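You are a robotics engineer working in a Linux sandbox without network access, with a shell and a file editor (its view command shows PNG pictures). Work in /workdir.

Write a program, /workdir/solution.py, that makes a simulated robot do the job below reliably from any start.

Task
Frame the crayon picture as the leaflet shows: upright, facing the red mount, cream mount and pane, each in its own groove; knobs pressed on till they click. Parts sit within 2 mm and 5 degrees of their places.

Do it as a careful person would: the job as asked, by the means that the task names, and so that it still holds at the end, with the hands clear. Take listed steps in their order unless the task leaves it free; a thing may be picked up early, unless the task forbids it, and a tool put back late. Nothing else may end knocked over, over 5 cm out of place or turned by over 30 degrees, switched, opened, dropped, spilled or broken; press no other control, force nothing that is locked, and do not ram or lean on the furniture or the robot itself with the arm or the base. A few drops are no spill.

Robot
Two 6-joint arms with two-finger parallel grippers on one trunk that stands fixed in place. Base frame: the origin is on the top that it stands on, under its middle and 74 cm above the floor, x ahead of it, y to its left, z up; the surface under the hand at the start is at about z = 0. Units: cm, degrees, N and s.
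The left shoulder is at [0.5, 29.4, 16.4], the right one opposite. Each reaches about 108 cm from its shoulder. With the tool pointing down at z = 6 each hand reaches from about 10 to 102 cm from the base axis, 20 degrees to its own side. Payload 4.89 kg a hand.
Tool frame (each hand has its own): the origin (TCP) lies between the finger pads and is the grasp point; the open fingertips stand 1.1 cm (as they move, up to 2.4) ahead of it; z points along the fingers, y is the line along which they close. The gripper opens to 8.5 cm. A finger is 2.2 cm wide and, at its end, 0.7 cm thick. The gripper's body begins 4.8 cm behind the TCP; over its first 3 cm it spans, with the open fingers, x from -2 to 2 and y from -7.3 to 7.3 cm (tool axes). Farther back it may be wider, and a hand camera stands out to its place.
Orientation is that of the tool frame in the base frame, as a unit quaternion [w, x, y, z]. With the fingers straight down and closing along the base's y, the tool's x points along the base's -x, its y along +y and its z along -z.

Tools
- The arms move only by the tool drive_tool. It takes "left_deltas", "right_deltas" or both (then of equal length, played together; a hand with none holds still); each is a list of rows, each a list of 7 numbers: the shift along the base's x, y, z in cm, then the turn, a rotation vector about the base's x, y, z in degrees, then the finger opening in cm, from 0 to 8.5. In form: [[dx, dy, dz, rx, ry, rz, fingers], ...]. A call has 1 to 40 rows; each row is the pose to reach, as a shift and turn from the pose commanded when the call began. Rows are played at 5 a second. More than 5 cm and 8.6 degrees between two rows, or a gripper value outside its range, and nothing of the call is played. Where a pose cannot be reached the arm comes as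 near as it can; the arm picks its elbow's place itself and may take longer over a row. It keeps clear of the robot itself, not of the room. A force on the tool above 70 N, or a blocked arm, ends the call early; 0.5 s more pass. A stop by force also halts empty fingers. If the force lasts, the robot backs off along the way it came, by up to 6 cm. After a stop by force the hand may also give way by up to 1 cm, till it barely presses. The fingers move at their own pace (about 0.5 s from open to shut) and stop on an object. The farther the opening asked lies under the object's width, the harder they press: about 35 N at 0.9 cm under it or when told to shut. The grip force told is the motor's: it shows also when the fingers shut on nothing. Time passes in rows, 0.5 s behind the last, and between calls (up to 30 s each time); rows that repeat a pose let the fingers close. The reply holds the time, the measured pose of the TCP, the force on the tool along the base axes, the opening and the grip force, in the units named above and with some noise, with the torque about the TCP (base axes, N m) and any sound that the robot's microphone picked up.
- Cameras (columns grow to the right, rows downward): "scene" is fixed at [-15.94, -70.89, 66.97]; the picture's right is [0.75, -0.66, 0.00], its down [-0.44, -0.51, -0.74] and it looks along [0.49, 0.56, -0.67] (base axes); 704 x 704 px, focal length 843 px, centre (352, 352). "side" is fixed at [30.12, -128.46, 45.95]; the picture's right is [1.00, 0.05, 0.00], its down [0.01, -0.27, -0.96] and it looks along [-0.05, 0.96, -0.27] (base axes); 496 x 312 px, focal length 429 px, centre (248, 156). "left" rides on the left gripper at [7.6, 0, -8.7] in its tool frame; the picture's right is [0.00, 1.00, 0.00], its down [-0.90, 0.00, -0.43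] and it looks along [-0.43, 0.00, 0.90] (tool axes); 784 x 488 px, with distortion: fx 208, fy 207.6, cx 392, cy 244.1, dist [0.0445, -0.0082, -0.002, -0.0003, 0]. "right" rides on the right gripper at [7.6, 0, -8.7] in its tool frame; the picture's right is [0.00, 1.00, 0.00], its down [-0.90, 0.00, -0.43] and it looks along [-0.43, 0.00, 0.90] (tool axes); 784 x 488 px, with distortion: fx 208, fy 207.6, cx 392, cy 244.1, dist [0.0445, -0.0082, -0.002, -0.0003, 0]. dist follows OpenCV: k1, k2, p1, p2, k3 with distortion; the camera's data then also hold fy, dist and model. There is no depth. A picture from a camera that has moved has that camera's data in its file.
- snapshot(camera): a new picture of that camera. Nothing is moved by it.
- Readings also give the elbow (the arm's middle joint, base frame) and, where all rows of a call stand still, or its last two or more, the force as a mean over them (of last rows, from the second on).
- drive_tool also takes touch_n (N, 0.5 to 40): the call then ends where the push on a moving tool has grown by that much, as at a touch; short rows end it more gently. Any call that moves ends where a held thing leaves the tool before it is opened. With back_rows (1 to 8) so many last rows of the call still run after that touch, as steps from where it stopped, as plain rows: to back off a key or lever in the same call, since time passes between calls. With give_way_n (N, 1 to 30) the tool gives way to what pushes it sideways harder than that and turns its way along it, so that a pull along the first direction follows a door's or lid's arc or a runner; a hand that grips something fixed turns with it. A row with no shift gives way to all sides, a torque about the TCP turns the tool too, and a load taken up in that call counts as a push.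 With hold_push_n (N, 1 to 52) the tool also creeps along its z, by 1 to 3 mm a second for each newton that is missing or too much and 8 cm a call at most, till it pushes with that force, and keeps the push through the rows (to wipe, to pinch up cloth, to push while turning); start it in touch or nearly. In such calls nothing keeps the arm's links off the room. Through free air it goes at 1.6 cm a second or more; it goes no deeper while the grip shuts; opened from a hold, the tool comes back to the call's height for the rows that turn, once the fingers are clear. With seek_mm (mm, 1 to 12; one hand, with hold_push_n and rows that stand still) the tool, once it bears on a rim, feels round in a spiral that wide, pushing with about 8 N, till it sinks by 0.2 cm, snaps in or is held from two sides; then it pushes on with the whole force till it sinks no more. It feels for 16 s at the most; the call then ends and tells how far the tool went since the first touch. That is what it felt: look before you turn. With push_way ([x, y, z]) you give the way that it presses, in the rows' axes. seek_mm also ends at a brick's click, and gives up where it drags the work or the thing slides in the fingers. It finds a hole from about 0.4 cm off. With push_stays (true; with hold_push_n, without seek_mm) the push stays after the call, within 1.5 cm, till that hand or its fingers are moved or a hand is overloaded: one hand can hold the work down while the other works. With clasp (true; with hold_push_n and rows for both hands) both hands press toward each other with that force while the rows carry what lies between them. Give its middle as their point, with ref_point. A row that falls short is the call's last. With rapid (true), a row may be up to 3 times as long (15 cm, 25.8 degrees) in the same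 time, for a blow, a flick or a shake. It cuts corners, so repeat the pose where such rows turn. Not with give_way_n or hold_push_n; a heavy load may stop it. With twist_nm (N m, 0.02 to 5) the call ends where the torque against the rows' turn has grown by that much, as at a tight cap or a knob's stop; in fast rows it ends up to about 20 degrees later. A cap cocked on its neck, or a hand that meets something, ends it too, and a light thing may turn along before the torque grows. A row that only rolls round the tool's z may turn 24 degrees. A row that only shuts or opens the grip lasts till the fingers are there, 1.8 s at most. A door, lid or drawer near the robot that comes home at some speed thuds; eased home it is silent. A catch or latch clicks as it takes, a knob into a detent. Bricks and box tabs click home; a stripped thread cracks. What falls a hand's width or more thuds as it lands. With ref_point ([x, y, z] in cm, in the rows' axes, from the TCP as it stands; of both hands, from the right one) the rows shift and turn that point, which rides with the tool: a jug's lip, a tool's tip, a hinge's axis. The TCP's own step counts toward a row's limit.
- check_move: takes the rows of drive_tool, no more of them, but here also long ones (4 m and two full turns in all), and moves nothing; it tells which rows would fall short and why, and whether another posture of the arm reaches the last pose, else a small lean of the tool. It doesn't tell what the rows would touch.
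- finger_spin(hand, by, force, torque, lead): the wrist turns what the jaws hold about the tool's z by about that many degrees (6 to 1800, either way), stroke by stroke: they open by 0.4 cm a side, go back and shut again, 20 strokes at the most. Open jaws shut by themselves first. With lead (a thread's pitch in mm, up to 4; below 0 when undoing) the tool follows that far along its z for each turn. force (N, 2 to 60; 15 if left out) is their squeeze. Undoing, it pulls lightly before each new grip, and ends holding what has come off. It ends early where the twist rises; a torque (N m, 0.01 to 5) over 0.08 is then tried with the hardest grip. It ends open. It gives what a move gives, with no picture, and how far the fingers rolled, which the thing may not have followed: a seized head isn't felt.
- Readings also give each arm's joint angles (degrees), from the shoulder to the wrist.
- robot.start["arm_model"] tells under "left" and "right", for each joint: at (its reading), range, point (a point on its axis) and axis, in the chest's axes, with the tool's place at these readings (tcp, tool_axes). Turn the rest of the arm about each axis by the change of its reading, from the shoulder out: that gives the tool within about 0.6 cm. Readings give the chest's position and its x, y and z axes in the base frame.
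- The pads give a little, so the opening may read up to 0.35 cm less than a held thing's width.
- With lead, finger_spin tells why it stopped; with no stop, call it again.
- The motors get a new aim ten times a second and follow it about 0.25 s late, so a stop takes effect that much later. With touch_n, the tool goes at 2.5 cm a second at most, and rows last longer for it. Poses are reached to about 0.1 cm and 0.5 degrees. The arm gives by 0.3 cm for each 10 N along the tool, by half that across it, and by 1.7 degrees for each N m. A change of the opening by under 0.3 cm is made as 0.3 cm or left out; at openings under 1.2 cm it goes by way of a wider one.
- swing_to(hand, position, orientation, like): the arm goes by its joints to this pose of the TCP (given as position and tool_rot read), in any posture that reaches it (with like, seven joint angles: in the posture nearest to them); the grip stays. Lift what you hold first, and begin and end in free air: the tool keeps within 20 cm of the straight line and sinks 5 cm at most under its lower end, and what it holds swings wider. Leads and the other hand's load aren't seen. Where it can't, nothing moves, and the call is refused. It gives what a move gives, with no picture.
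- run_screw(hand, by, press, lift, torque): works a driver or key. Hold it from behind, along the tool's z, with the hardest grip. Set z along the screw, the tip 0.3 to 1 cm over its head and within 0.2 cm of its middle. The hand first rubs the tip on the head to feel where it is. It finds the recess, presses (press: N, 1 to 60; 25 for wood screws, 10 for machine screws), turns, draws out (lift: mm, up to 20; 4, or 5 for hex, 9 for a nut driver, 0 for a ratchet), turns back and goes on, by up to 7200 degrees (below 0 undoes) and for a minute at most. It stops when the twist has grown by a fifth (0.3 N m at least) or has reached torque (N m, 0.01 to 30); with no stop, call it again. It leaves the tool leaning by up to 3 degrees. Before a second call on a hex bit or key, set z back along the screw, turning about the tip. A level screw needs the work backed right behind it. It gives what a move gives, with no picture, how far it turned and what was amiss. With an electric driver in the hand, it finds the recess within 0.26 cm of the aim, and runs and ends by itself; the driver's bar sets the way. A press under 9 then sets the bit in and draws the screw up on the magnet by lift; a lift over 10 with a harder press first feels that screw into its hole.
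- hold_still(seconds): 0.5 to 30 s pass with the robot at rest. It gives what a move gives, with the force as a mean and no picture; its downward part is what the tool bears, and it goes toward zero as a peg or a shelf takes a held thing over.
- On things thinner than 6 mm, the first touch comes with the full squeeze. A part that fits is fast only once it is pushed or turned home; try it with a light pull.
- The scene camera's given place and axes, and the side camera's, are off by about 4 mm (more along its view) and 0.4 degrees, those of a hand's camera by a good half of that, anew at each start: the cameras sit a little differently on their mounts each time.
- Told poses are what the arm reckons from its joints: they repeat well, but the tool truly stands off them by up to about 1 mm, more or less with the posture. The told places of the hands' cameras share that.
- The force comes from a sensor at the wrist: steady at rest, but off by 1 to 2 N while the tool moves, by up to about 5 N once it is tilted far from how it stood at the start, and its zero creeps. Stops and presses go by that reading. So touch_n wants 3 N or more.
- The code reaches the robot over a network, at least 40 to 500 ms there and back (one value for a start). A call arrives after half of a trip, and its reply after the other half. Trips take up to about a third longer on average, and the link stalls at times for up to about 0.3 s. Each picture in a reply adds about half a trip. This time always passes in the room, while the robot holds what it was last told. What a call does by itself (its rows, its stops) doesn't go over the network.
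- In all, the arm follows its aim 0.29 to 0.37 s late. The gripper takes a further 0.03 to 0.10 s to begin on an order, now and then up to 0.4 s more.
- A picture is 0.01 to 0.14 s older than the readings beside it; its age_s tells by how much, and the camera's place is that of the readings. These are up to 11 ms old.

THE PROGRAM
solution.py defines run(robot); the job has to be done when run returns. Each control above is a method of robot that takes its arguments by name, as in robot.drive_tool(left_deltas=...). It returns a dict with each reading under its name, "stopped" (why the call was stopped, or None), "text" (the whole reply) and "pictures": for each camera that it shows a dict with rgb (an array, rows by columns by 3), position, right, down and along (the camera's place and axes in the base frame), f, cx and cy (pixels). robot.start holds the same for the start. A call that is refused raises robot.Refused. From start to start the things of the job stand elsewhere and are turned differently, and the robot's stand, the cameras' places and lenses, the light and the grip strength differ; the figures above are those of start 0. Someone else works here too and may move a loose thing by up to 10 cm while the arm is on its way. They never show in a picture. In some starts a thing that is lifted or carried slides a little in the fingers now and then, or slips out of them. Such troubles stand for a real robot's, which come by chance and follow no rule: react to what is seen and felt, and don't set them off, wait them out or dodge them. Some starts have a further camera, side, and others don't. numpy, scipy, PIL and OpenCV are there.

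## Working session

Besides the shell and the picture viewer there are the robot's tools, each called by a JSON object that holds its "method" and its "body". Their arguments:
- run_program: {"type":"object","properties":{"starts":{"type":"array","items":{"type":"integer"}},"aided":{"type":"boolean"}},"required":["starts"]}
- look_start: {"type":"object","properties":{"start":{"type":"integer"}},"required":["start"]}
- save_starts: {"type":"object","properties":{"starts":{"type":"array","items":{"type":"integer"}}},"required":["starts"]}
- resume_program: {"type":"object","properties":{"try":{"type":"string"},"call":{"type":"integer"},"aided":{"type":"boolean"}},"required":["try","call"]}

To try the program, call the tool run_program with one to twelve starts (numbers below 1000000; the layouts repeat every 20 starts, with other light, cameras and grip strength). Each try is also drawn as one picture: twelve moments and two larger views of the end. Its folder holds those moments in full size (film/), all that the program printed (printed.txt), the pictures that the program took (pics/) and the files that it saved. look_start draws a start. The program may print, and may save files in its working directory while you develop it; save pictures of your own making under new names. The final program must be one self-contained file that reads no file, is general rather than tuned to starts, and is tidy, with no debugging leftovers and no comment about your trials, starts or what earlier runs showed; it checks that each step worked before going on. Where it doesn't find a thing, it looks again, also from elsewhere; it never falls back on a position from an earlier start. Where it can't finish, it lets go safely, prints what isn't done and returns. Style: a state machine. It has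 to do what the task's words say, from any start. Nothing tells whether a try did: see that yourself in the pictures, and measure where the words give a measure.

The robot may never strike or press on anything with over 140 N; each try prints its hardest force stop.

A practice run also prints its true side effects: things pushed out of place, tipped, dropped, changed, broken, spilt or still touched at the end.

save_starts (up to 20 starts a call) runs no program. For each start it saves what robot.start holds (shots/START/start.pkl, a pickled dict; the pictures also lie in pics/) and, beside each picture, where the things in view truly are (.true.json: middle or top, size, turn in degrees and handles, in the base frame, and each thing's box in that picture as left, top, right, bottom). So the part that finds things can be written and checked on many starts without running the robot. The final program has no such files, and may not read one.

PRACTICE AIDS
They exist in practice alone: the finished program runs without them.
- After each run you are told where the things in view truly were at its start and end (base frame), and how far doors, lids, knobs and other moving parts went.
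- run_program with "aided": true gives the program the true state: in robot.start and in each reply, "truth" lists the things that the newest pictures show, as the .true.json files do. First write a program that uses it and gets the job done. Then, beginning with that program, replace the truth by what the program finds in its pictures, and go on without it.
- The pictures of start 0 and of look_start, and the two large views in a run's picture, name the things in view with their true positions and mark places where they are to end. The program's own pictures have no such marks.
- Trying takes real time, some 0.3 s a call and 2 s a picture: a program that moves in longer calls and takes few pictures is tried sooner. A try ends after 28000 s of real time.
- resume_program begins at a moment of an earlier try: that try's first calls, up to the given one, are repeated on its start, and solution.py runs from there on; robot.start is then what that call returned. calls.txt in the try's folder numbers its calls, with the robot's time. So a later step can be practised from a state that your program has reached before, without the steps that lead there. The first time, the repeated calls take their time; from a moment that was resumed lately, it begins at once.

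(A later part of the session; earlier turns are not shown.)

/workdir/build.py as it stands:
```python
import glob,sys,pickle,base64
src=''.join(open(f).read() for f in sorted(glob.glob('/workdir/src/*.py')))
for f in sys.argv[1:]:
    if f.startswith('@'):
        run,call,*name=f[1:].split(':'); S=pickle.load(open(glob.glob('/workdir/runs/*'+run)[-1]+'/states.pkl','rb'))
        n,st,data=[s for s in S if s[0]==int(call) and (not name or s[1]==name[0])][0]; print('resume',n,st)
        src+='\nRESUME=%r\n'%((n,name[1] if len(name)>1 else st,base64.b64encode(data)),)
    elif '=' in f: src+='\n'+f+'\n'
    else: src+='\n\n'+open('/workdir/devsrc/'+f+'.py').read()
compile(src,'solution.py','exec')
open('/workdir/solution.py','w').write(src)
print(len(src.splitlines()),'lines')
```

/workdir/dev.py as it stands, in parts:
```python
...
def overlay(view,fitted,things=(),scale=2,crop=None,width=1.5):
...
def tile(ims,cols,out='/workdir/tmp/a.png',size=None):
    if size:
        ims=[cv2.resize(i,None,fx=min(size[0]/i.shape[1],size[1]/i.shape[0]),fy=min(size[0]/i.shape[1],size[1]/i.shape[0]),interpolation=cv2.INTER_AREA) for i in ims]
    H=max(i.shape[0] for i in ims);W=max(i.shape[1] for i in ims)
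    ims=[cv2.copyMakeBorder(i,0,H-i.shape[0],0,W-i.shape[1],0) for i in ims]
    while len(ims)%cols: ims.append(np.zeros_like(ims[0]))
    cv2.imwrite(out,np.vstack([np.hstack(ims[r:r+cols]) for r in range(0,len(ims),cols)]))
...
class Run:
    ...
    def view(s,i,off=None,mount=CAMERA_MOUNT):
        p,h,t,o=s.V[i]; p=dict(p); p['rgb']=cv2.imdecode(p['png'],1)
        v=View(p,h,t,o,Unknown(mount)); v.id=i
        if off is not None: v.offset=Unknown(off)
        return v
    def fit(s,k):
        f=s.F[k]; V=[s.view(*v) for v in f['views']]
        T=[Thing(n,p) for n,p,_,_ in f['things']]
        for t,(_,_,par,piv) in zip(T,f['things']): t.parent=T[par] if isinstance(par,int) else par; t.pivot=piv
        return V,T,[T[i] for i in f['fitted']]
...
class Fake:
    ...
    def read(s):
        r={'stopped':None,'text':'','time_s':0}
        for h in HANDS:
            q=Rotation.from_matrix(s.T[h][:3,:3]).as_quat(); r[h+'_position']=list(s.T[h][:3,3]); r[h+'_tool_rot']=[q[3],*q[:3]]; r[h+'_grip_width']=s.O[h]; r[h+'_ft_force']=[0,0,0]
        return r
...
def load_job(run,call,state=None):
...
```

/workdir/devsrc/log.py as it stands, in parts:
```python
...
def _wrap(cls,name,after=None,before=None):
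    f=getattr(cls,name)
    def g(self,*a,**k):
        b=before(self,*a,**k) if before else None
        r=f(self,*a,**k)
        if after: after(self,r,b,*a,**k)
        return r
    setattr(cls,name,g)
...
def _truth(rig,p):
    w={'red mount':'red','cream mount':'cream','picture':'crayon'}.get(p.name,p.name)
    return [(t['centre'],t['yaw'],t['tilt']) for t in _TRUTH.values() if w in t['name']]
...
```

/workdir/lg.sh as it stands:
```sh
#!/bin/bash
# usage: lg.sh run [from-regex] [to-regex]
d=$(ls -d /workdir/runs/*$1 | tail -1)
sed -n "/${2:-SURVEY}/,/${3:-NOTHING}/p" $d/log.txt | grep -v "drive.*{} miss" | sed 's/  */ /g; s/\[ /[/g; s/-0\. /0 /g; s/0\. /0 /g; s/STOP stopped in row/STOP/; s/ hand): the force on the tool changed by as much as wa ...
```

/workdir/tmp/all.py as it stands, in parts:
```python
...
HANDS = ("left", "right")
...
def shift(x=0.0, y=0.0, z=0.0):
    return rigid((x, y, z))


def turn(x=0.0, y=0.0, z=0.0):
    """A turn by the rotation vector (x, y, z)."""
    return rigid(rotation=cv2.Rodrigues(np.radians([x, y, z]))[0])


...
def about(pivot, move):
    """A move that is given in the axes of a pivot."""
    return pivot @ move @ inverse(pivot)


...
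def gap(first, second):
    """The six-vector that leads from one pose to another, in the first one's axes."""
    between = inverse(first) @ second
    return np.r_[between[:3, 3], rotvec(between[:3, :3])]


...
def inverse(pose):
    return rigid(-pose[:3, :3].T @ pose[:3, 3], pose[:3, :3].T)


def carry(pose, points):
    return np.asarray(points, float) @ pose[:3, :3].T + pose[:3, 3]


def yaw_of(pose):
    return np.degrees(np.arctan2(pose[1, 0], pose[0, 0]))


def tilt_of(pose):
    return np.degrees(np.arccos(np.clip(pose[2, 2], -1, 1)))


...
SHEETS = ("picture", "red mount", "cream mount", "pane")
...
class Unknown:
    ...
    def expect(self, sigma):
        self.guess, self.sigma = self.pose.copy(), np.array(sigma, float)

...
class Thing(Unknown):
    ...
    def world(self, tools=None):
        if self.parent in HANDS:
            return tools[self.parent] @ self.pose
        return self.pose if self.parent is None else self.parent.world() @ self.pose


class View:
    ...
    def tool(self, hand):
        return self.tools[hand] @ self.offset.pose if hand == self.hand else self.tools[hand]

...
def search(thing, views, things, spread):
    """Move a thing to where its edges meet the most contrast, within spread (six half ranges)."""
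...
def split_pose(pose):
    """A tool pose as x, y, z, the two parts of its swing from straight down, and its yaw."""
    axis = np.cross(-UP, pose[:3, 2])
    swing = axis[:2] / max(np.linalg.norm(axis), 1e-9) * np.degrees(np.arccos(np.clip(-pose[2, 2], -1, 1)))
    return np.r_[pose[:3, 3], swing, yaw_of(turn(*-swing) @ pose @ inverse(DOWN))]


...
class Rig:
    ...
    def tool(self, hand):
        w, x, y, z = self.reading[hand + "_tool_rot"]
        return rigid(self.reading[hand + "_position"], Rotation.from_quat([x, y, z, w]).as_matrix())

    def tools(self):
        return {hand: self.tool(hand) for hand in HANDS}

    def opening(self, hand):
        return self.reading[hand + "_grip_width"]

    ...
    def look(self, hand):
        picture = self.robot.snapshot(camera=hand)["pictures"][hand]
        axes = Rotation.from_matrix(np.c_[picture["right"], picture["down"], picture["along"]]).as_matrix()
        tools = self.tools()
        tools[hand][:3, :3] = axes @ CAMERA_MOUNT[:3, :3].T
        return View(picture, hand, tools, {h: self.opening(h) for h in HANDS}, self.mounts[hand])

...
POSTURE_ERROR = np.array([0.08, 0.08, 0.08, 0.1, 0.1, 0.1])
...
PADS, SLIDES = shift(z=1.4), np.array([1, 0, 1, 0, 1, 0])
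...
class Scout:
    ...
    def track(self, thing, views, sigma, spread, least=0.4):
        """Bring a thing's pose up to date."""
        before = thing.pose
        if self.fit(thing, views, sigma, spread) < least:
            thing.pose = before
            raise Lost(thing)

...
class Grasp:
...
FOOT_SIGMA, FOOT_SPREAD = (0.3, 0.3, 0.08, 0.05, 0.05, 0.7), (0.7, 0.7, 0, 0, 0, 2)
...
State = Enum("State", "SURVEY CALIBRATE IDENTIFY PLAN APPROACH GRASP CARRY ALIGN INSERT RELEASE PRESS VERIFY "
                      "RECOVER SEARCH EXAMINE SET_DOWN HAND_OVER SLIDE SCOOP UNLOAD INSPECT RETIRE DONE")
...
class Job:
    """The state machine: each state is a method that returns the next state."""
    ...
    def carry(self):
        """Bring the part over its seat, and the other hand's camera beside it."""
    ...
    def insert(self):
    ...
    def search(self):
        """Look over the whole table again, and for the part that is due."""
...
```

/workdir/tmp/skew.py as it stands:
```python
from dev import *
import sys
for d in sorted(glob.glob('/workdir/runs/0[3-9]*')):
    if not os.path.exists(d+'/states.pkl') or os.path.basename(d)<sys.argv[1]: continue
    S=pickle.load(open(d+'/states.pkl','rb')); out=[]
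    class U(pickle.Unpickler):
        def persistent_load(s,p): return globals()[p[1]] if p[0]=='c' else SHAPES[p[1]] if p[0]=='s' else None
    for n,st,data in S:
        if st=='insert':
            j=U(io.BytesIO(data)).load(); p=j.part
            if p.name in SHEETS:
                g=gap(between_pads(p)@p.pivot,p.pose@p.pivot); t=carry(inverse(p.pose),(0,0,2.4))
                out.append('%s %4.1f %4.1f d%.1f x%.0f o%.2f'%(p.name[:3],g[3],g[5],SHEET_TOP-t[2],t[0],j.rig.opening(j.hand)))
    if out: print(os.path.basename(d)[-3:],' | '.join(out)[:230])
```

```bash
cd /workdir && ./py tmp/skew.py 030 2>&1 | tail -40; grep -n "GRASP cream" -A4 runs/03[4-9]*/log.txt | grep "drive" | cut -c1-200 | head -50
```

```text
132 pic  0.2 -0.3 d3.4 x-0 o0.20 | red -0.6 -0.3 d3.4 x-0 o0.17 | cre  0.5 -0.1 d2.6 x2 o0.17 | cre  1.1 -1.9 d2.6 x2 o0.17 | pan  0.1 -0.2 d3.3 x-0 o0.20
134 pic -0.5  0.2 d3.1 x1 o0.20 | red  0.5  0.1 d3.2 x0 o0.17 | cre  0.9 -1.9 d2.7 x-1 o0.17 | pan -0.4  0.2 d3.3 x-0 o0.20
134 cre  1.0 -1.8 d2.7 x-1 o0.17
132 cre  1.1 -1.9 d2.6 x2 o0.17
200 pic -0.1 -0.1 d3.3 x0 o0.19 | red -0.1 -0.1 d3.4 x0 o0.16 | cre -0.3 -0.0 d3.4 x-0 o0.16 | pan -0.4 -0.1 d3.2 x-0 o0.19
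201 pic  0.7 -0.1 d3.0 x1 o0.21
206 pic  0.1 -0.0 d3.1 x0 o0.20 | red -0.0 -0.1 d3.2 x-0 o0.16 | cre  0.3 -0.1 d3.0 x0 o0.16 | pan -0.0 -0.1 d3.2 x0 o0.20
300 pic -0.0 -0.0 d3.3 x-0 o0.20 | red  0.1 -0.2 d3.0 x-0 o0.17 | cre -0.2  0.0 d1.9 x0 o0.17 | pan -0.4 -0.3 d3.2 x-0 o0.20
301 pic  0.8 -0.0 d3.4 x0 o0.20 | red -0.4  0.1 d2.2 x0 o0.20 | cre -0.4  0.1 d3.2 x0 o0.17 | pan  0.1  0.1 d3.3 x0 o0.20
302 pic  0.8 -0.0 d3.2 x-0 o0.20 | red -0.3  0.0 d3.3 x0 o0.16 | cre  0.3 -0.2 d3.2 x3 o0.16 | pan  0.2  0.0 d3.2 x-0 o0.20
303 pic  0.1  0.0 d3.2 x0 o0.20
304 pic -0.6  0.0 d3.2 x0 o0.21 | red -0.6  0.0 d3.3 x0 o0.17 | cre  1.0 -1.2 d2.0 x1 o0.17 | cre  0.8 -0.5 d2.1 x1 o0.17
305 pic -0.3  0.3 d3.2 x-0 o0.20 | red  0.2  0.0 d3.4 x0 o0.16 | cre -0.3  0.1 d3.3 x0 o0.16 | pan -0.4  0.1 d3.6 x0 o0.20
306 pic -0.3 -0.0 d3.2 x-0 o0.20 | red -0.3 -0.2 d3.2 x0 o0.16 | cre -0.2 -0.1 d3.1 x1 o0.16 | pan -0.3 -0.1 d3.2 x-0 o0.20
307 pic -0.2 -0.1 d3.2 x-0 o0.21 | red -0.7 -0.1 d3.2 x0 o0.17 | cre -0.5 -0.3 d3.0 x-2 o0.17 | pan -0.9  0.0 d0.1 x-0 o0.21
runs/034_start132/log.txt-148- 393.6   drive left {} miss [ 0.    0.    0.    0.35 -0.05  0.47] F [-0.9  0.5  0. ] open 1.19  
runs/034_start132/log.txt-149- 395.3   drive left {} miss [ 0.01  0.01  0.01  0.06 -0.    0.15] F [-1.4  0.9  0.4] open 0.17  
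runs/034_start132/log.txt-150- 397.7   drive left {'touch_n': 15} rel [26.17 21.08 -0.07  3.28  0.6  22.26] F [-0.3  1.5 -0.6] open 0.17  
runs/034_start134/log.txt-148- 390.8   drive left {} miss [0. 0. 0. 0. 0. 0.] F [0.1 0.4 0.6] open 1.19  
runs/034_start134/log.txt-149- 392.5   drive left {} miss [ 0.    0.01  0.   -0.15  0.    0.06] F [-0.3  0.3  0.5] open 0.17  
runs/034_start134/log.txt-150- 394.8   drive left {'touch_n': 15} rel [34.28  6.06  0.06  1.72 -0.05 -8.4 ] F [ 0.7  1.2 -0.5] open 0.17  
runs/037_start200/log.txt-277- 846.3   drive left {} miss [0. 0. 0. 0. 0. 0.] F [0.  0.2 0.5] open 1.19  
runs/037_start200/log.txt-278- 848.0   drive left {} miss [ 0.    0.01  0.   -0.16  0.01 -0.  ] F [-0.5  0.2  0.8] open 0.16  
runs/037_start200/log.txt-279- 850.4   drive left {'touch_n': 15} rel [-12.72  25.68  -0.13   2.05   1.77  81.69] F [ 0.1  0.3 -0.1] open 0.16  
runs/038_start206/log.txt-248- 656.6   drive left {} miss [ 0.    0.01 -0.01  0.    0.    0.  ] F [0.4 0.  0.4] open 1.20  
runs/038_start206/log.txt-249- 658.5   drive left {} miss [ 0.   -0.01  0.    0.09 -0.07  0.02] F [0.3 0.  0.3] open 0.16  
runs/038_start206/log.txt-250- 660.9   drive left {'touch_n': 15} rel [35.6   2.96 -0.05  2.44 -0.12 -5.82] F [ 0.6  0.2 -0.2] open 0.16  
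runs/039_start300/log.txt-147- 359.5   drive left {} miss [-0.   -0.01 -0.   -0.57 -0.04 -0.  ] F [-0.1  0.1  0.5] open 1.19  
runs/039_start300/log.txt-148- 361.3   drive left {} miss [-0.01  0.01  0.   -0.08  0.09  0.  ] F [-1.   0.2  0.4] open 0.17  
runs/039_start300/log.txt-149- 363.7   drive left {'touch_n': 15} rel [-12.83  25.63  -0.17   2.42   2.05  81.79] F [ 0.4  0.6 -0.3] open 0.17  
runs/039_start301/log.txt-155- 396.7   drive left {} miss [-0.01 -0.    0.    0.    0.    0.  ] F [-1.3  0.2 -0.1] open 1.19  
runs/039_start301/log.txt-156- 398.8   drive left {} miss [ 0.01  0.   -0.01 -0.   -0.   -0.16] F [-1.3  0.1  0.1] open 0.17  
runs/039_start301/log.txt-157- 401.4   drive left {'touch_n': 15} rel [ 17.28 -20.85  -0.07   2.83  -1.53 -57.95] F [-0.6  0.1 -0.1] open 0.17  
runs/039_start302/log.txt-149- 381.5   drive right {} miss [ 0.01 -0.   -0.    0.    0.    0.  ] F [0.6 0.  0.5] open 1.20  
runs/039_start302/log.txt-150- 383.4   drive right {} miss [ 0.    0.    0.    0.01 -0.    0.16] F [0.5 0.1 0.7] open 0.16  
runs/039_start302/log.txt-151- 385.9   drive right {'touch_n': 15} rel [ 33.84   0.26  -0.05   2.96  -0.56 -21.82] F [ 0.3 -0.6 -0.3] open 0.16  
runs/039_start304/log.txt-149- 418.6   drive left {} miss [-0.01  0.02 -0.05  0.    0.    0.  ] F [-0.5 -0.7  0.2] open 1.19  
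runs/039_start304/log.txt-150- 420.7   drive left {} miss [-0.    0.02  0.   -0.14 -0.04  0.11] F [-1.4 -0.6  0.2] open 0.17  
runs/039_start304/log.txt-151- 423.5   drive left {'touch_n': 15} rel [28.9   9.   -0.01  2.8   0.36 15.33] F [-0.1 -0.7  0. ] open 0.17  
runs/039_start305/log.txt-229- 648.2   drive left {} miss [0. 0. 0. 0. 0. 0.] F [ 0.  -0.1  0.2] open 1.21  
runs/039_start305/log.txt-230- 650.2   drive left {} miss [ 0.    0.01 -0.01 -0.16  0.01 -0.01] F [ 0.5  0.  -0.2] open 0.16  
runs/039_start305/log.txt-231- 652.9   drive left {'touch_n': 15} rel [37.21  9.03 -0.12  4.15  0.    0.97] F [-0.3  0.4 -0.3] open 0.16  
runs/039_start306/log.txt-147- 369.9   drive left {} miss [-0.    0.    0.01  0.    0.    0.  ] F [ 0.6  0.5 -0.5] open 1.20  
runs/039_start306/log.txt-148- 371.6   drive left {} miss [ 0.    0.    0.    0.19  0.01 -0.13] F [ 0.9  0.4 -0.4] open 0.16  
runs/039_start306/log.txt-149- 373.9   drive left {'touch_n': 15} rel [35.68  3.01 -0.14  2.73 -0.16 -6.1 ] F [ 0.8  0.8 -1.3] open 0.16  
runs/039_start307/log.txt-148- 412.6   drive left {} miss [-0.    0.    0.01  0.    0.    0.  ] F [-0.3 -1.5  0.7] open 1.20  
runs/039_start307/log.txt-149- 414.5   drive left {} miss [ 0.   -0.01  0.   -0.06 -0.01  0.24] F [-0.6 -1.5  0.9] open 0.17  
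runs/039_start307/log.txt-150- 417.2   drive left {'touch_n': 15} rel [ 33.   -12.57  -0.07   3.34  -0.94 -33.92] F [-0.3 -1.4  0.1] open 0.17  
```

```bash
cd /workdir && cat > tmp/h1.py <<'EOF'
from dev import *
import time
R=Run('039_start304'); job=load_job('039_start304',158,'align')
V,T,F=R.fit(187); part=job.part; p=[t for t in T if t.parent in HANDS][0]
class S(Scout): pass
job.rig.things=T
p.pose=part.pose.copy(); before=p.pose.copy(); p.pivot=inverse(before)@PADS
print(split_pose(V[0].tools['left']))
res=[]
t0=time.time()
for rx,rz in itertools.product((-6,-3,0,3,6,9),(-6,-3,0,3,6)):
    p.pose=before@about(p.pivot,turn(rx,0,rz))
    s=job.scout.fit(p,V,(0.3,0.1,0.3,3,1.5,3),(0.5,0.05,0.5,2,2,2))
    res.append((s,p.pose)); 
res.sort(key=lambda r:-r[0])
for s,q in res[:8]: print('%.2f'%s,gap(before@p.pivot,q@p.pivot),gap(PADS,q@inverse(before)@PADS))
print(time.time()-t0)
p.pose=res[0][1]
tile([overlay(v,[p],T,2,'auto') for v in V],2,size=(900,700))
EOF
PYTHONPATH=/workdir ./py tmp/h1.py
```

```text
Traceback (most recent call last):
  File "/workdir/tmp/h1.py", line 1, in <module>
    from dev import *
  File "/workdir/dev.py", line 4, in <module>
    exec(compile(src,'/workdir/tmp/all.py','exec'))
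    ~~~~^^^^^^^^^^^^^^^^^^^^^^^^^^^^^^^^^^^^^^^^^^^
  File "/workdir/tmp/all.py", line 6, in <module>
    import cv2
ModuleNotFoundError: No module named 'cv2'
```

```bash
cd /workdir && cat py; echo $PYTHONPATH; ./py tmp/h1.py
```

```text
#!/bin/bash
PYTHONPATH=/workdir:$PYTHONPATH exec python3 "$@"
[30.38  11.55  30.99  28.008 -1.006 87.133]
0.68 [-0.081 -0.042  0.098  3.005  0.014 -3.511] [-0.081 -0.042  0.098  3.005  0.014 -3.511]
0.67 [-0.117 -0.046  0.034  3.184  0.165 -3.55 ] [-0.117 -0.046  0.034  3.184  0.165 -3.55 ]
0.67 [-0.082 -0.047  0.099  3.019  0.009 -3.473] [-0.082 -0.047  0.099  3.019  0.009 -3.473]
0.67 [-0.082 -0.049  0.096  3.021 -0.016 -3.459] [-0.082 -0.049  0.096  3.021 -0.016 -3.459]
0.67 [-0.072 -0.028  0.116  2.949  0.102 -3.614] [-0.072 -0.028  0.116  2.949  0.102 -3.614]
0.67 [-0.117 -0.047  0.033  3.19   0.171 -3.543] [-0.117 -0.047  0.033  3.19   0.171 -3.543]
0.58 [-0.156  0.171  0.32   3.704  0.036 -3.031] [-0.156  0.171  0.32   3.704  0.036 -3.031]
0.56 [ 0.088 -0.069  0.657  1.513 -1.32  -1.29 ] [ 0.088 -0.069  0.657  1.513 -1.32  -1.29 ]
4.69347882270813
```

View /workdir/tmp/a.png

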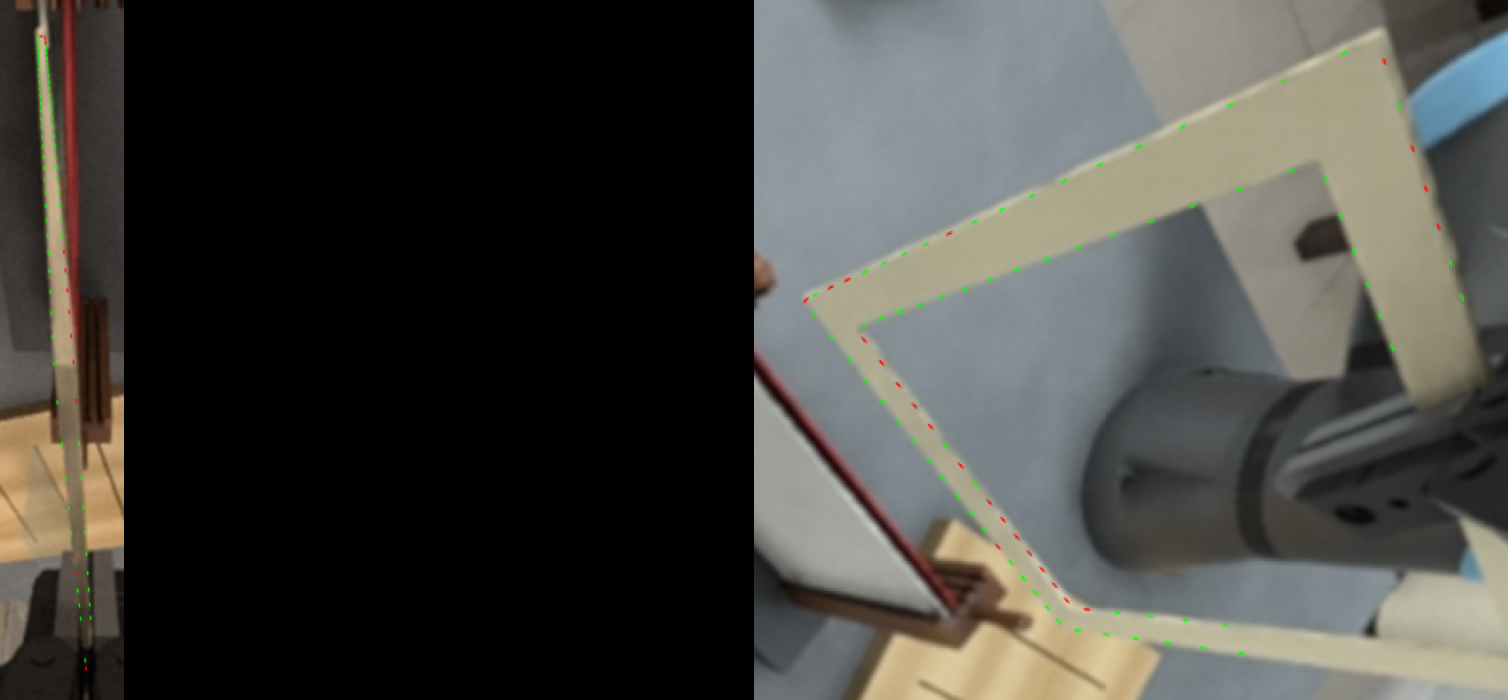

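```bash
cd /workdir && W=170 ./lg.sh 039_start307 "GRASP pane" "PLAN" | head -50
```

```text
 486.7 == GRASP pane left call 199 cpu 42
 493.2 drive left {'touch_n': 15} rel [25.96 -23.59 -0.08 3.54 -0.98 -34.83] F [0.5 -0.4 -0.6] open 0.21 
 495.1 == CARRY pane left call 203 cpu 42
 501.3 fit#199 board [53] 0.93 moved [0.08 0 0 0 0 -0.04]
 507.3 == ALIGN pane left call 206 cpu 43
 507.3 fit#202 foot [54, 55] 0.78 moved [0.07 0.03 0.02 0 0 -0.03]
 507.3 fit#205 pane [54, 55] 0.61 moved [-0.07 -0.06 0 -0.48 0.37 -0.35]
 507.3 fit#208 pane [54, 55] 0.62 moved [0.05 0 0.03 -0.14 -0.06 -0.11]
 507.3 fit#211 pane [54, 55] 0.62 moved [0.02 -0.02 -0.01 -0.19 -0.06 0.15]
 507.3 joint#212 [54, 55] foot 0.78 [-0.01 0.03 -0.02 -0.01 0 -0.05] | pane 0.61 [-0.01 0.01 -0.14 -0.01 0.12 -0.04] | post 0.62 [-0.02 0.01 0 -0.03 -0.05 -0.02] | post 0
 512.4 drive left {'touch_n': 6} rel [0.02 0.03 16.99 0.07 0.13 0.36] F [0.3 -0.4 -0.8] open 0.21 
 512.4 fit#215 foot [56, 57] 0.78 moved [0.08 -0.04 0.01 0 0 0.03]
 512.4 fit#218 pane [56, 57] 0.43 moved [-0.02 -0.01 0.06 -0.14 -0.92 0.1 ]
 512.4 fit#221 pane [56, 57] 0.56 moved [0.13 -0.01 0.02 -0.04 -0.18 0.07]
 512.4 joint#222 [56, 57] foot 0.78 [-0.02 0.01 0.01 0 -0.01 -0.03] | pane 0.56 [0.02 0 -0.05 0 0.04 0 ] | post 0.61 [-0.01 0 0 -0.01 -0.01 -0.01] | post 0.76 [0.02 0 0 0
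 515.9 drive left {'touch_n': 6} rel [0.03 -0.03 17. -0.16 -0.18 -0.04] F [0.4 -0.6 -0.6] open 0.21 
 515.9 fit#225 foot [58, 59] 0.78 moved [-0.05 -0.03 0 0 0 0.02]
 515.9 fit#228 pane [58, 59] 0.55 moved [0.16 -0.02 0.05 -0.03 -0.49 0.04]
 515.9 fit#231 pane [58, 59] 0.56 moved [0 -0.01 0.03 -0.04 -0.03 0.07]
 515.9 joint#232 [58, 59] foot 0.78 [0 0.01 0.01 0 0.01 0 ] | pane 0.54 [-0.09 0 -0.03 0 -0.01 -0.02] | post 0.61 [0.01 -0.01 0 0 0.01 -0.04] | post 0.74 [-0.01 0 0.01 0.
 523.9 drive left {'touch_n': 3} rel [-0.03 0 12.79 -0.22 0.34 -0.18] F [0.3 -0.3 -0.1] open 0.21 
 523.9 == INSERT pane left call 216 cpu 46
 528.4 drive left {'touch_n': 4} rel [0 0 11.52 -0.22 0.34 -0.18] F [0.5 -0.3 0 ] open 0.21 
 536.9 drive left {'touch_n': 4} rel [0 -0.01 0.69 -0.22 0.34 -0.18] F [0.4 -0.3 -0.5] open 0.21 
 538.9 drive left {'touch_n': 4} rel [0 0 0.41 -0.22 0.34 -0.18] F [0.5 -0.5 -0.3] open 0.21 
 538.9 == RELEASE pane left call 219 cpu 46
 543.0 == VERIFY pane left call 221 cpu 46
 543.0 fit#235 foot [60, 61] 0.76 moved [0.01 0 -0.02 0 0 0.03]
 543.0 fit#237 pane [60, 61] 0.82 moved [0 0.06 0 -0.14 0.05 -0.45]
 543.0 fit#239 pane [60, 61] 0.70 moved [0.05 -0.01 -0.06 -0.07 0.33 -0.43]
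 543.0 fit#241 pane [60, 61] 0.60 moved [0.01 -0.04 0.03 0.21 -0.11 -0.45]
 543.0 misfit pane [0 0.06 0 -0.14 0.05 -0.45]
 543.0 == PLAN left call 223 cpu 47
```

```bash
cd /workdir && cat > tmp/h2.py <<'EOF'
from dev import *
R=Run('039_start307')
V,T,F=R.fit(212); p=[t for t in T if t.parent in HANDS][0]
V2,T2,F2=R.fit(232); p2=[t for t in T2 if t.parent in HANDS][0]
tile([overlay(V[1],[p],T,2,None),overlay(V2[1],[p2],T2,2,None),overlay(V[0],[p],T,2,None)],2,size=(980,700))
EOF
./py tmp/h2.py
```

```text
(no output)
```

View /workdir/tmp/a.png

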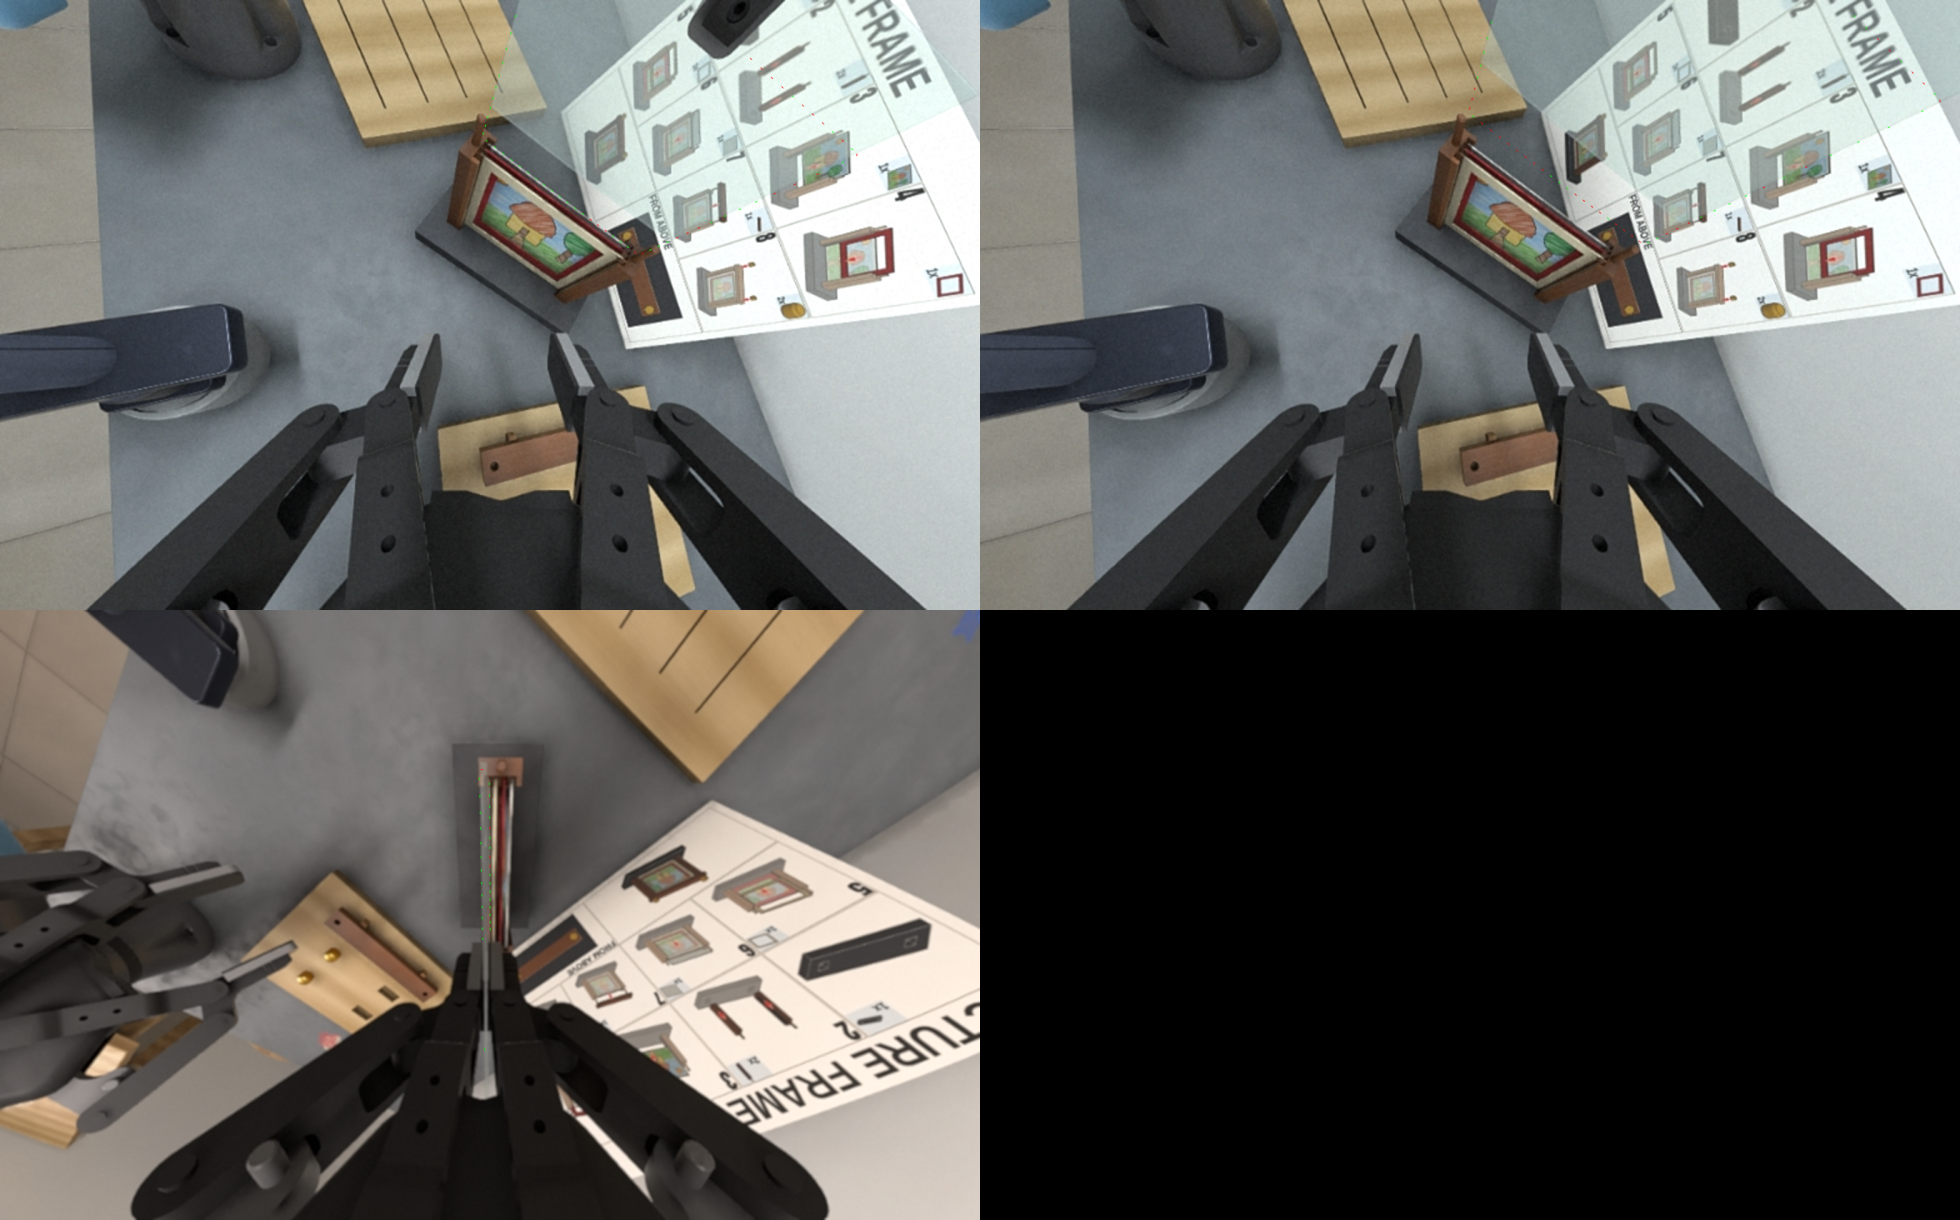

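```bash
cd /workdir && cat > tmp/heldset.py <<'EOF'
from dev import *
import sys,time
def cases(since='034',names=SHEETS):
    for d in sorted(glob.glob('/workdir/runs/0[3-9]*')):
        run=os.path.basename(d)
        if not os.path.exists(d+'/states.pkl') or run<since: continue
        L=open(d+'/log.txt').read().split('\n'); R=None; prev=''
        for i,l in enumerate(L):
            m=re.search(r'== ALIGN (.*) (left|right) call (\d+)',l)
            if m and m[1] in names and 'GRASP' in prev2:
                v=re.search(r'fit#\d+ foot \[(\d+), (\d+)\]',L[i+1])
                if v:
                    R=R or Run(run)
                    yield run,R,int(m[3]),m[1],(int(v[1]),int(v[2]))
            if '==' in l: prev2,prev=prev,l
def setup(run,R,call,ids):
    job=load_job(run,call,'align')
    V=[R.view(i) for i in ids]
    for v in V: v.mount=job.rig.mounts[v.hand]
    V[1].offset.expect(2*POSTURE_ERROR)
    job.scout.track(job.frame.foot,V,FOOT_SIGMA,FOOT_SPREAD)
    return job,V
EOF
sed -i 's/R=None; prev=.*/R=None; prev=prev2=""/; s/and .GRASP. in prev2:/and "GRASP" in prev2:/' tmp/heldset.py
cat > tmp/gold.py <<'EOF'
import sys; sys.path.insert(0,'/workdir/tmp')
from heldset import *
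G={}
for run,R,call,name,ids in cases():
    job,V=setup(run,R,call,ids); p=job.part; before=p.pose.copy(); p.pivot=inverse(before)@PADS; tool=V[0].tools[p.parent]
    res=[]; off=V[1].offset.pose.copy()
    for depth in (0,0.6,1.2,1.8,2.4):
      for rx,rz in ((0,0),(3,-3),(-3,3),(3,3),(-3,-3)):
        V[1].offset.pose=off
        p.pose=shift(*tool[2,:3]*(-depth,0,-depth))@before@about(p.pivot,turn(rx,0,rz))
        s=job.scout.fit(p,V,(0.3,0.05,0.3,2,1.5,2),(0.5,0,0.5,2,3,2))
        res.append((s,p.pose))
    res.sort(key=lambda r:-r[0]); out=[]
    for s,q in res:
        if all(np.abs(carry(q,p.shape.corners)-carry(o,p.shape.corners)).max()>0.35 for _,o in out): out.append((s,q))
    G[run,call]=out
    print(run[-3:],name[:4],' | '.join('%.2f %s'%(s,gap(before@p.pivot,q@p.pivot).round(1)) for s,q in out[:3]),flush=True)
pickle.dump(G,open('/workdir/tmp/gold.pkl','wb'))
EOF
time ./py tmp/gold.py | sed 's/  */ /g; s/\[ /[/g; s/-0\. /0 /g; s/0\. /0 /g'
```

```text
132 pict 0.91 [0 0 -0.1 0.1 0.4 -0.3] | 0.78 [-0.1 0 -0.1 0.5 0.9 -2.7] | 0.69 [0 0 0.3 -3.6 -0.4 0 ]
132 red 0.76 [0 0 -0.1 -1.6 -0.1 0 ] | 0.63 [0.1 0.1 -0.3 0.6 0 0.3] | 0.61 [0.2 0.1 1.4 -1.3 -0.1 0.1]
132 crea 0.67 [0.1 0 -0.2 1.1 0.4 -1.9] | 0.60 [0.8 0 0.7 1. 0.4 -2. ] | 0.52 [0.3 0 -0.1 1.7 0 0.4]
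132 pane 0.70 [0 -0.1 -0.2 1.8 0.2 -0.5] | 0.70 [0 0 0 0.1 0.1 -0.2] | 0.61 [-0.1 0 0 -3. -0.5 -3.4]
134 pict 0.81 [0 0 0 -0.5 -0.3 0.2] | 0.66 [-0.2 0 0.6 1. -0.8 0.3] | 0.64 [-0.4 0 1.3 1.1 -1.2 0.3]
134 red 0.84 [0 0 0 0.5 -0.2 0.1] | 0.62 [0 0 1.4 1.5 -0.2 0.1] | 0.59 [0.2 0 1.3 -1.5 -0.4 0.1]
134 crea 0.85 [0.3 0 -0.1 1. 1.8 -1.8] | 0.84 [0 0 0.9 0.9 3. -1.9] | 0.84 [-0.1 0 0.2 0.9 1.8 -1.8]
134 pane 0.63 [0.1 0 0 1. 0.4 0.1] | 0.61 [0.1 0 -0.1 -1.4 -0.8 0.2] | 0.56 [0.2 0 0.7 -0.4 -0.6 0.2]
200 pict 0.90 [0 0 -0.1 -0.1 0 -0.1] | 0.72 [0.1 0 0.8 -0.1 -0.3 -0.2] | 0.69 [-0.1 -0.1 2.5 -0.3 0.1 -0.3]
200 red 0.84 [0.1 0 -0.2 1.9 -0.2 -0.2] | 0.83 [0 0 -0.1 -0.1 -0.2 -0.1] | 0.68 [0.2 0 1.5 -0.4 -0.3 0 ]
200 crea 0.79 [0.1 0 -0.3 2.1 0.1 -0.3] | 0.79 [0 0 -0.1 -0.2 -0.1 0 ] | 0.71 [-0.1 0 0 -1.6 0.6 -1.9]
200 pane 0.80 [0 -0.1 0 -0.4 -0.1 0 ] | 0.67 [0 0 0.1 -2.4 -0.3 0.2] | 0.67 [-0.2 0 0 0.4 -0.3 -2.3]
206 red 0.88 [0 0 -0.1 -0.2 -0.4 -0.1] | 0.70 [0 0.1 1.5 0.6 -0.5 0.2] | 0.68 [-0.1 -0.1 1.5 -0.3 -0.2 -0.9]
206 pane 0.68 [0 0 0 0 -0.1 -0.1] | 0.61 [0.1 0.1 2.9 -0.1 0.3 1.5] | 0.60 [-0.2 0 3. -1.6 0.8 0.1]
300 pict 0.88 [0 0 0 0 -0.1 0 ] | 0.81 [0.1 0 -0.2 2.5 0 -0.3] | 0.72 [0.1 0 0.7 0 -0.3 -0.2]
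300 red 0.88 [0 0 0.3 0.2 -0.1 -0.2] | 0.70 [0.2 0 1.8 -0.1 -0.1 -0.2] | 0.65 [0 0 1.7 1.9 0.2 -0.3]
300 crea 0.75 [0 0 1.4 -0.3 -0.3 -0.2] | 0.72 [0.1 0 1.1 2.3 0.5 -0.1] | 0.66 [-0.1 0 1.7 -1.8 0.9 -1.9]
300 pane 0.75 [0 0 0 -0.5 0.1 -0.2] | 0.63 [-0.2 -0.1 1.3 -0.6 -0.2 -0.5] | 0.62 [0.1 0 1.2 -0.1 -0.5 -0.4]
301 pict 0.82 [0.1 0 -0.1 0.8 0.1 0 ] | 0.72 [-0.2 0 0 -0.9 0.8 -0.1] | 0.63 [0.1 0 1.4 1. -0.2 0 ]
301 red 0.88 [0 0 0.9 -0.4 0 0.2] | 0.71 [-0.1 0 -0.5 -0.4 0 0.2] | 0.70 [0.1 0 2.5 -0.2 0.1 0 ]
301 crea 0.65 [0 0 0 -0.5 -0.1 0.1] | 0.62 [-0.1 0.1 -0.1 1.4 0.4 0.6] | 0.58 [0.1 0 0.9 -0.6 0.1 0.2]
301 pane 0.60 [-0.3 0 -0.1 0.4 0.2 0.1] | 0.55 [0.1 0 3.2 1. -0.2 0.7] | 0.50 [0.1 0 2.3 0.7 0.1 0.2]
302 pict 0.80 [0 0 0 0.8 0 0 ] | 0.77 [0 0 -0.1 -1.3 0.4 0.2] | 0.73 [0.1 0 0.6 0.9 0.2 0 ]
302 red 0.86 [0 0 0 -0.3 0.1 0 ] | 0.77 [0 0 0.1 1. -0.2 1.2] | 0.69 [0 0 1.4 -0.3 0.1 -0.3]
302 crea 0.73 [0.1 0 -0.1 0.3 -0.1 -0.1] | 0.63 [0.3 0 0.9 0.6 -0.1 -0.2] | 0.59 [0.1 0 0.5 -3.7 0.1 0.7]
302 pane 0.65 [0.1 0 0.1 0.3 -0.4 0 ] | 0.61 [0 0.1 -0.2 -2.4 -1. 0 ] | 0.52 [-0.1 0 0 -0.9 0.1 2.7]
303 pict 0.74 [0 0 0 0.1 -0.2 0 ] | 0.73 [0 0 -0.4 0 0 -0.1] | 0.69 [0.1 0 0.7 -2. 0.1 0.1]Traceback (most recent call last):
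  File "/workdir/tmp/gold.py", line 5, in <module>
    job,V=setup(run,R,call,ids); p=job.part; before=p.pose.copy(); p.pivot=inverse(before)@PADS; tool=V[0].tools[p.parent]
          ~~~~~^^^^^^^^^^^^^^^^
  File "/workdir/tmp/heldset.py", line 21, in setup
    job.scout.track(job.frame.foot,V,FOOT_SIGMA,FOOT_SPREAD)
    ~~~~~~~~~~~~~~~^^^^^^^^^^^^^^^^^^^^^^^^^^^^^^^^^^^^^^^^^
  File "/workdir/tmp/all.py", line 1344, in track
    raise Lost(thing)
dev.Lost: the foot is not where it was

real	1m42.102s
user	2m47.812s
sys	0m1.931s
```

```bash
cd /workdir && cat > devsrc/skew.py <<'EOF'
DEPTH=2.2
_grasps0=grasps
def grasps(name):
    G=_grasps0(name)
    return [Grasp(g.pose@shift(z=DEPTH-2.2),g.width,g.cost) for g in G] if name=='cream mount' else G
def _tell(job,what):
    job.rig.look(job.hand); tool=job.rig.tool(job.hand); p=job.part
    for c,y,t in _truth(job.rig,p):
        w=p.world(job.rig.tools())
        print(what,'centre off',carry(inverse(w@p.shape.centre),c).round(2),'yaw %.1f tilt %.1f (%.1f)'%((y-yaw_of(w)+90)%180-90,t,tilt_of(w)),job.rig.opening(job.hand))
_wrap(Job,'approach',lambda s,r,b:_tell(s,'approach'))
_wrap(Job,'take',lambda s,r,b,*a:_tell(s,'take'))
_wrap(Job,'grasp',lambda s,r,b:_tell(s,'lift'))
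_wrap(Job,'carry',lambda s,r,b:_tell(s,'carry'))
Job.align=lambda s: State.DONE
EOF
grep -n "== PLAN" runs/039_start304/log.txt runs/034_start134/log.txt runs/034_start132/log.txt | sed -n '5p;14p;23p'; grep -h -B1 "plan.*cream" runs/039_start304/log.txt runs/034_start134/log.txt runs/034_start132/log.txt; python3 build.py log skew @039_start304:143:plan
```

```text
runs/039_start304/log.txt:142: 392.0 == PLAN  left call 143 cpu 36
runs/034_start134/log.txt:311: 755.5 == PLAN  right call 301 cpu 156
runs/034_start132/log.txt:285: 694.9 == PLAN  right call 259 cpu 145
 392.0 == PLAN  left call 143 cpu 36
 392.0   plan left cream mount grasp [ -0.1    0.    11.26   0.   -28.     0.  ] open 2.6 direct True
--
 363.3 == PLAN  left call 152 cpu 75
 363.3   plan left cream mount grasp [ -3.12   0.    11.24   0.   -42.     0.  ] open 2.6 direct True
--
 369.4 == PLAN  left call 140 cpu 74
 369.4   plan left cream mount grasp [ -0.14   0.    11.24   0.   -42.     0.  ] open 2.6 direct True
resume 143 plan
2550 lines
```

{"method": "resume_program", "body": {"try": "039_start304", "call": 143, "aided": true}}

```text
start 304: the program ran to its end; ended at 444 s after 22 calls; force stops 0; side effects: frame mount cream is still touched; picture: runs/040_start304/film.png
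truly, at the start (base frame, cm): slate frame foot middle [30.7, 11.5, 1.3], turned 87.0 degrees; grooved frame post middle [42.8, -28.5, 8.8], turned -81.0 degrees; grooved frame post middle [43.9, -35.9, 8.8], turned -81.0 degrees; frame top rail middle [35.8, -22.5, 3.3], turned 9.0 degrees; mounted crayon picture middle [29.1, 42.3, 6.7], turned -77.0 degrees; red window mount middle [41.3, 45.0, 6.6], turned -77.0 degrees; cream window mount middle [23.1, 41.0, 6.6], turned -77.0 degrees; acrylic pane middle [35.2, 43.7, 6.6], turned -77.0 degrees; brass frame knob middle [30.9, -30.3, 2.7], turned -81.0 degrees; brass frame knob middle [32.1, -37.8, 2.7], turned -81.0 degrees; picture frame leaflet middle [62.5, 7.4, 13.3], turned -92.0 degrees; sheet board middle [33.1, 43.2, 0.9], turned -77.0 degrees; frame parts board middle [37.0, -30.4, 1.6], turned -81.0 degrees
truly, at the end (base frame, cm): slate frame foot middle [30.7, 11.5, 1.3], turned 87.0 degrees; grooved frame post middle [31.2, 20.5, 9.4], turned -93.0 degrees; grooved frame post middle [30.1, 2.6, 9.4], turned 87.0 degrees; frame top rail middle [35.8, -22.5, 3.3], turned 9.0 degrees; mounted crayon picture middle [31.7, 11.5, 8.7], turned -93.0 degrees; red window mount middle [31.0, 11.5, 8.7], turned -93.0 degrees; cream window mount middle [30.8, 11.6, 25.8], turned -92.0 degrees; acrylic pane middle [35.2, 43.7, 6.6], turned -77.0 degrees; brass frame knob middle [30.9, -30.3, 2.7], turned -81.0 degrees; brass frame knob middle [32.1, -37.8, 2.7], turned -81.0 degrees; picture frame leaflet middle [62.5, 7.4, 13.3], turned -92.0 degrees; sheet board middle [33.1, 43.2, 0.9], turned -77.0 degrees; frame parts board middle [37.0, -30.4, 1.6], turned -81.0 degrees
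approach centre off [ 0.03 -0.08 -0.07] yaw 0.6 tilt 3.0 (3.0) 2.59
take centre off [ 0.07 -0.    0.03] yaw 0.6 tilt 3.0 (3.0) 0.17
lift centre off [-0.01 -0.41 -0.02] yaw 1.5 tilt 1.0 (2.9) 0.17
carry centre off [-0.01 -0.44  0.03] yaw 0.9 tilt 5.0 (0.3) 0.17
Not done: the cream mount is not put in; the pane is not put in; the rail is not put in; the knob is not put in; the knob is not put in
mounted 4 clicks 0
```

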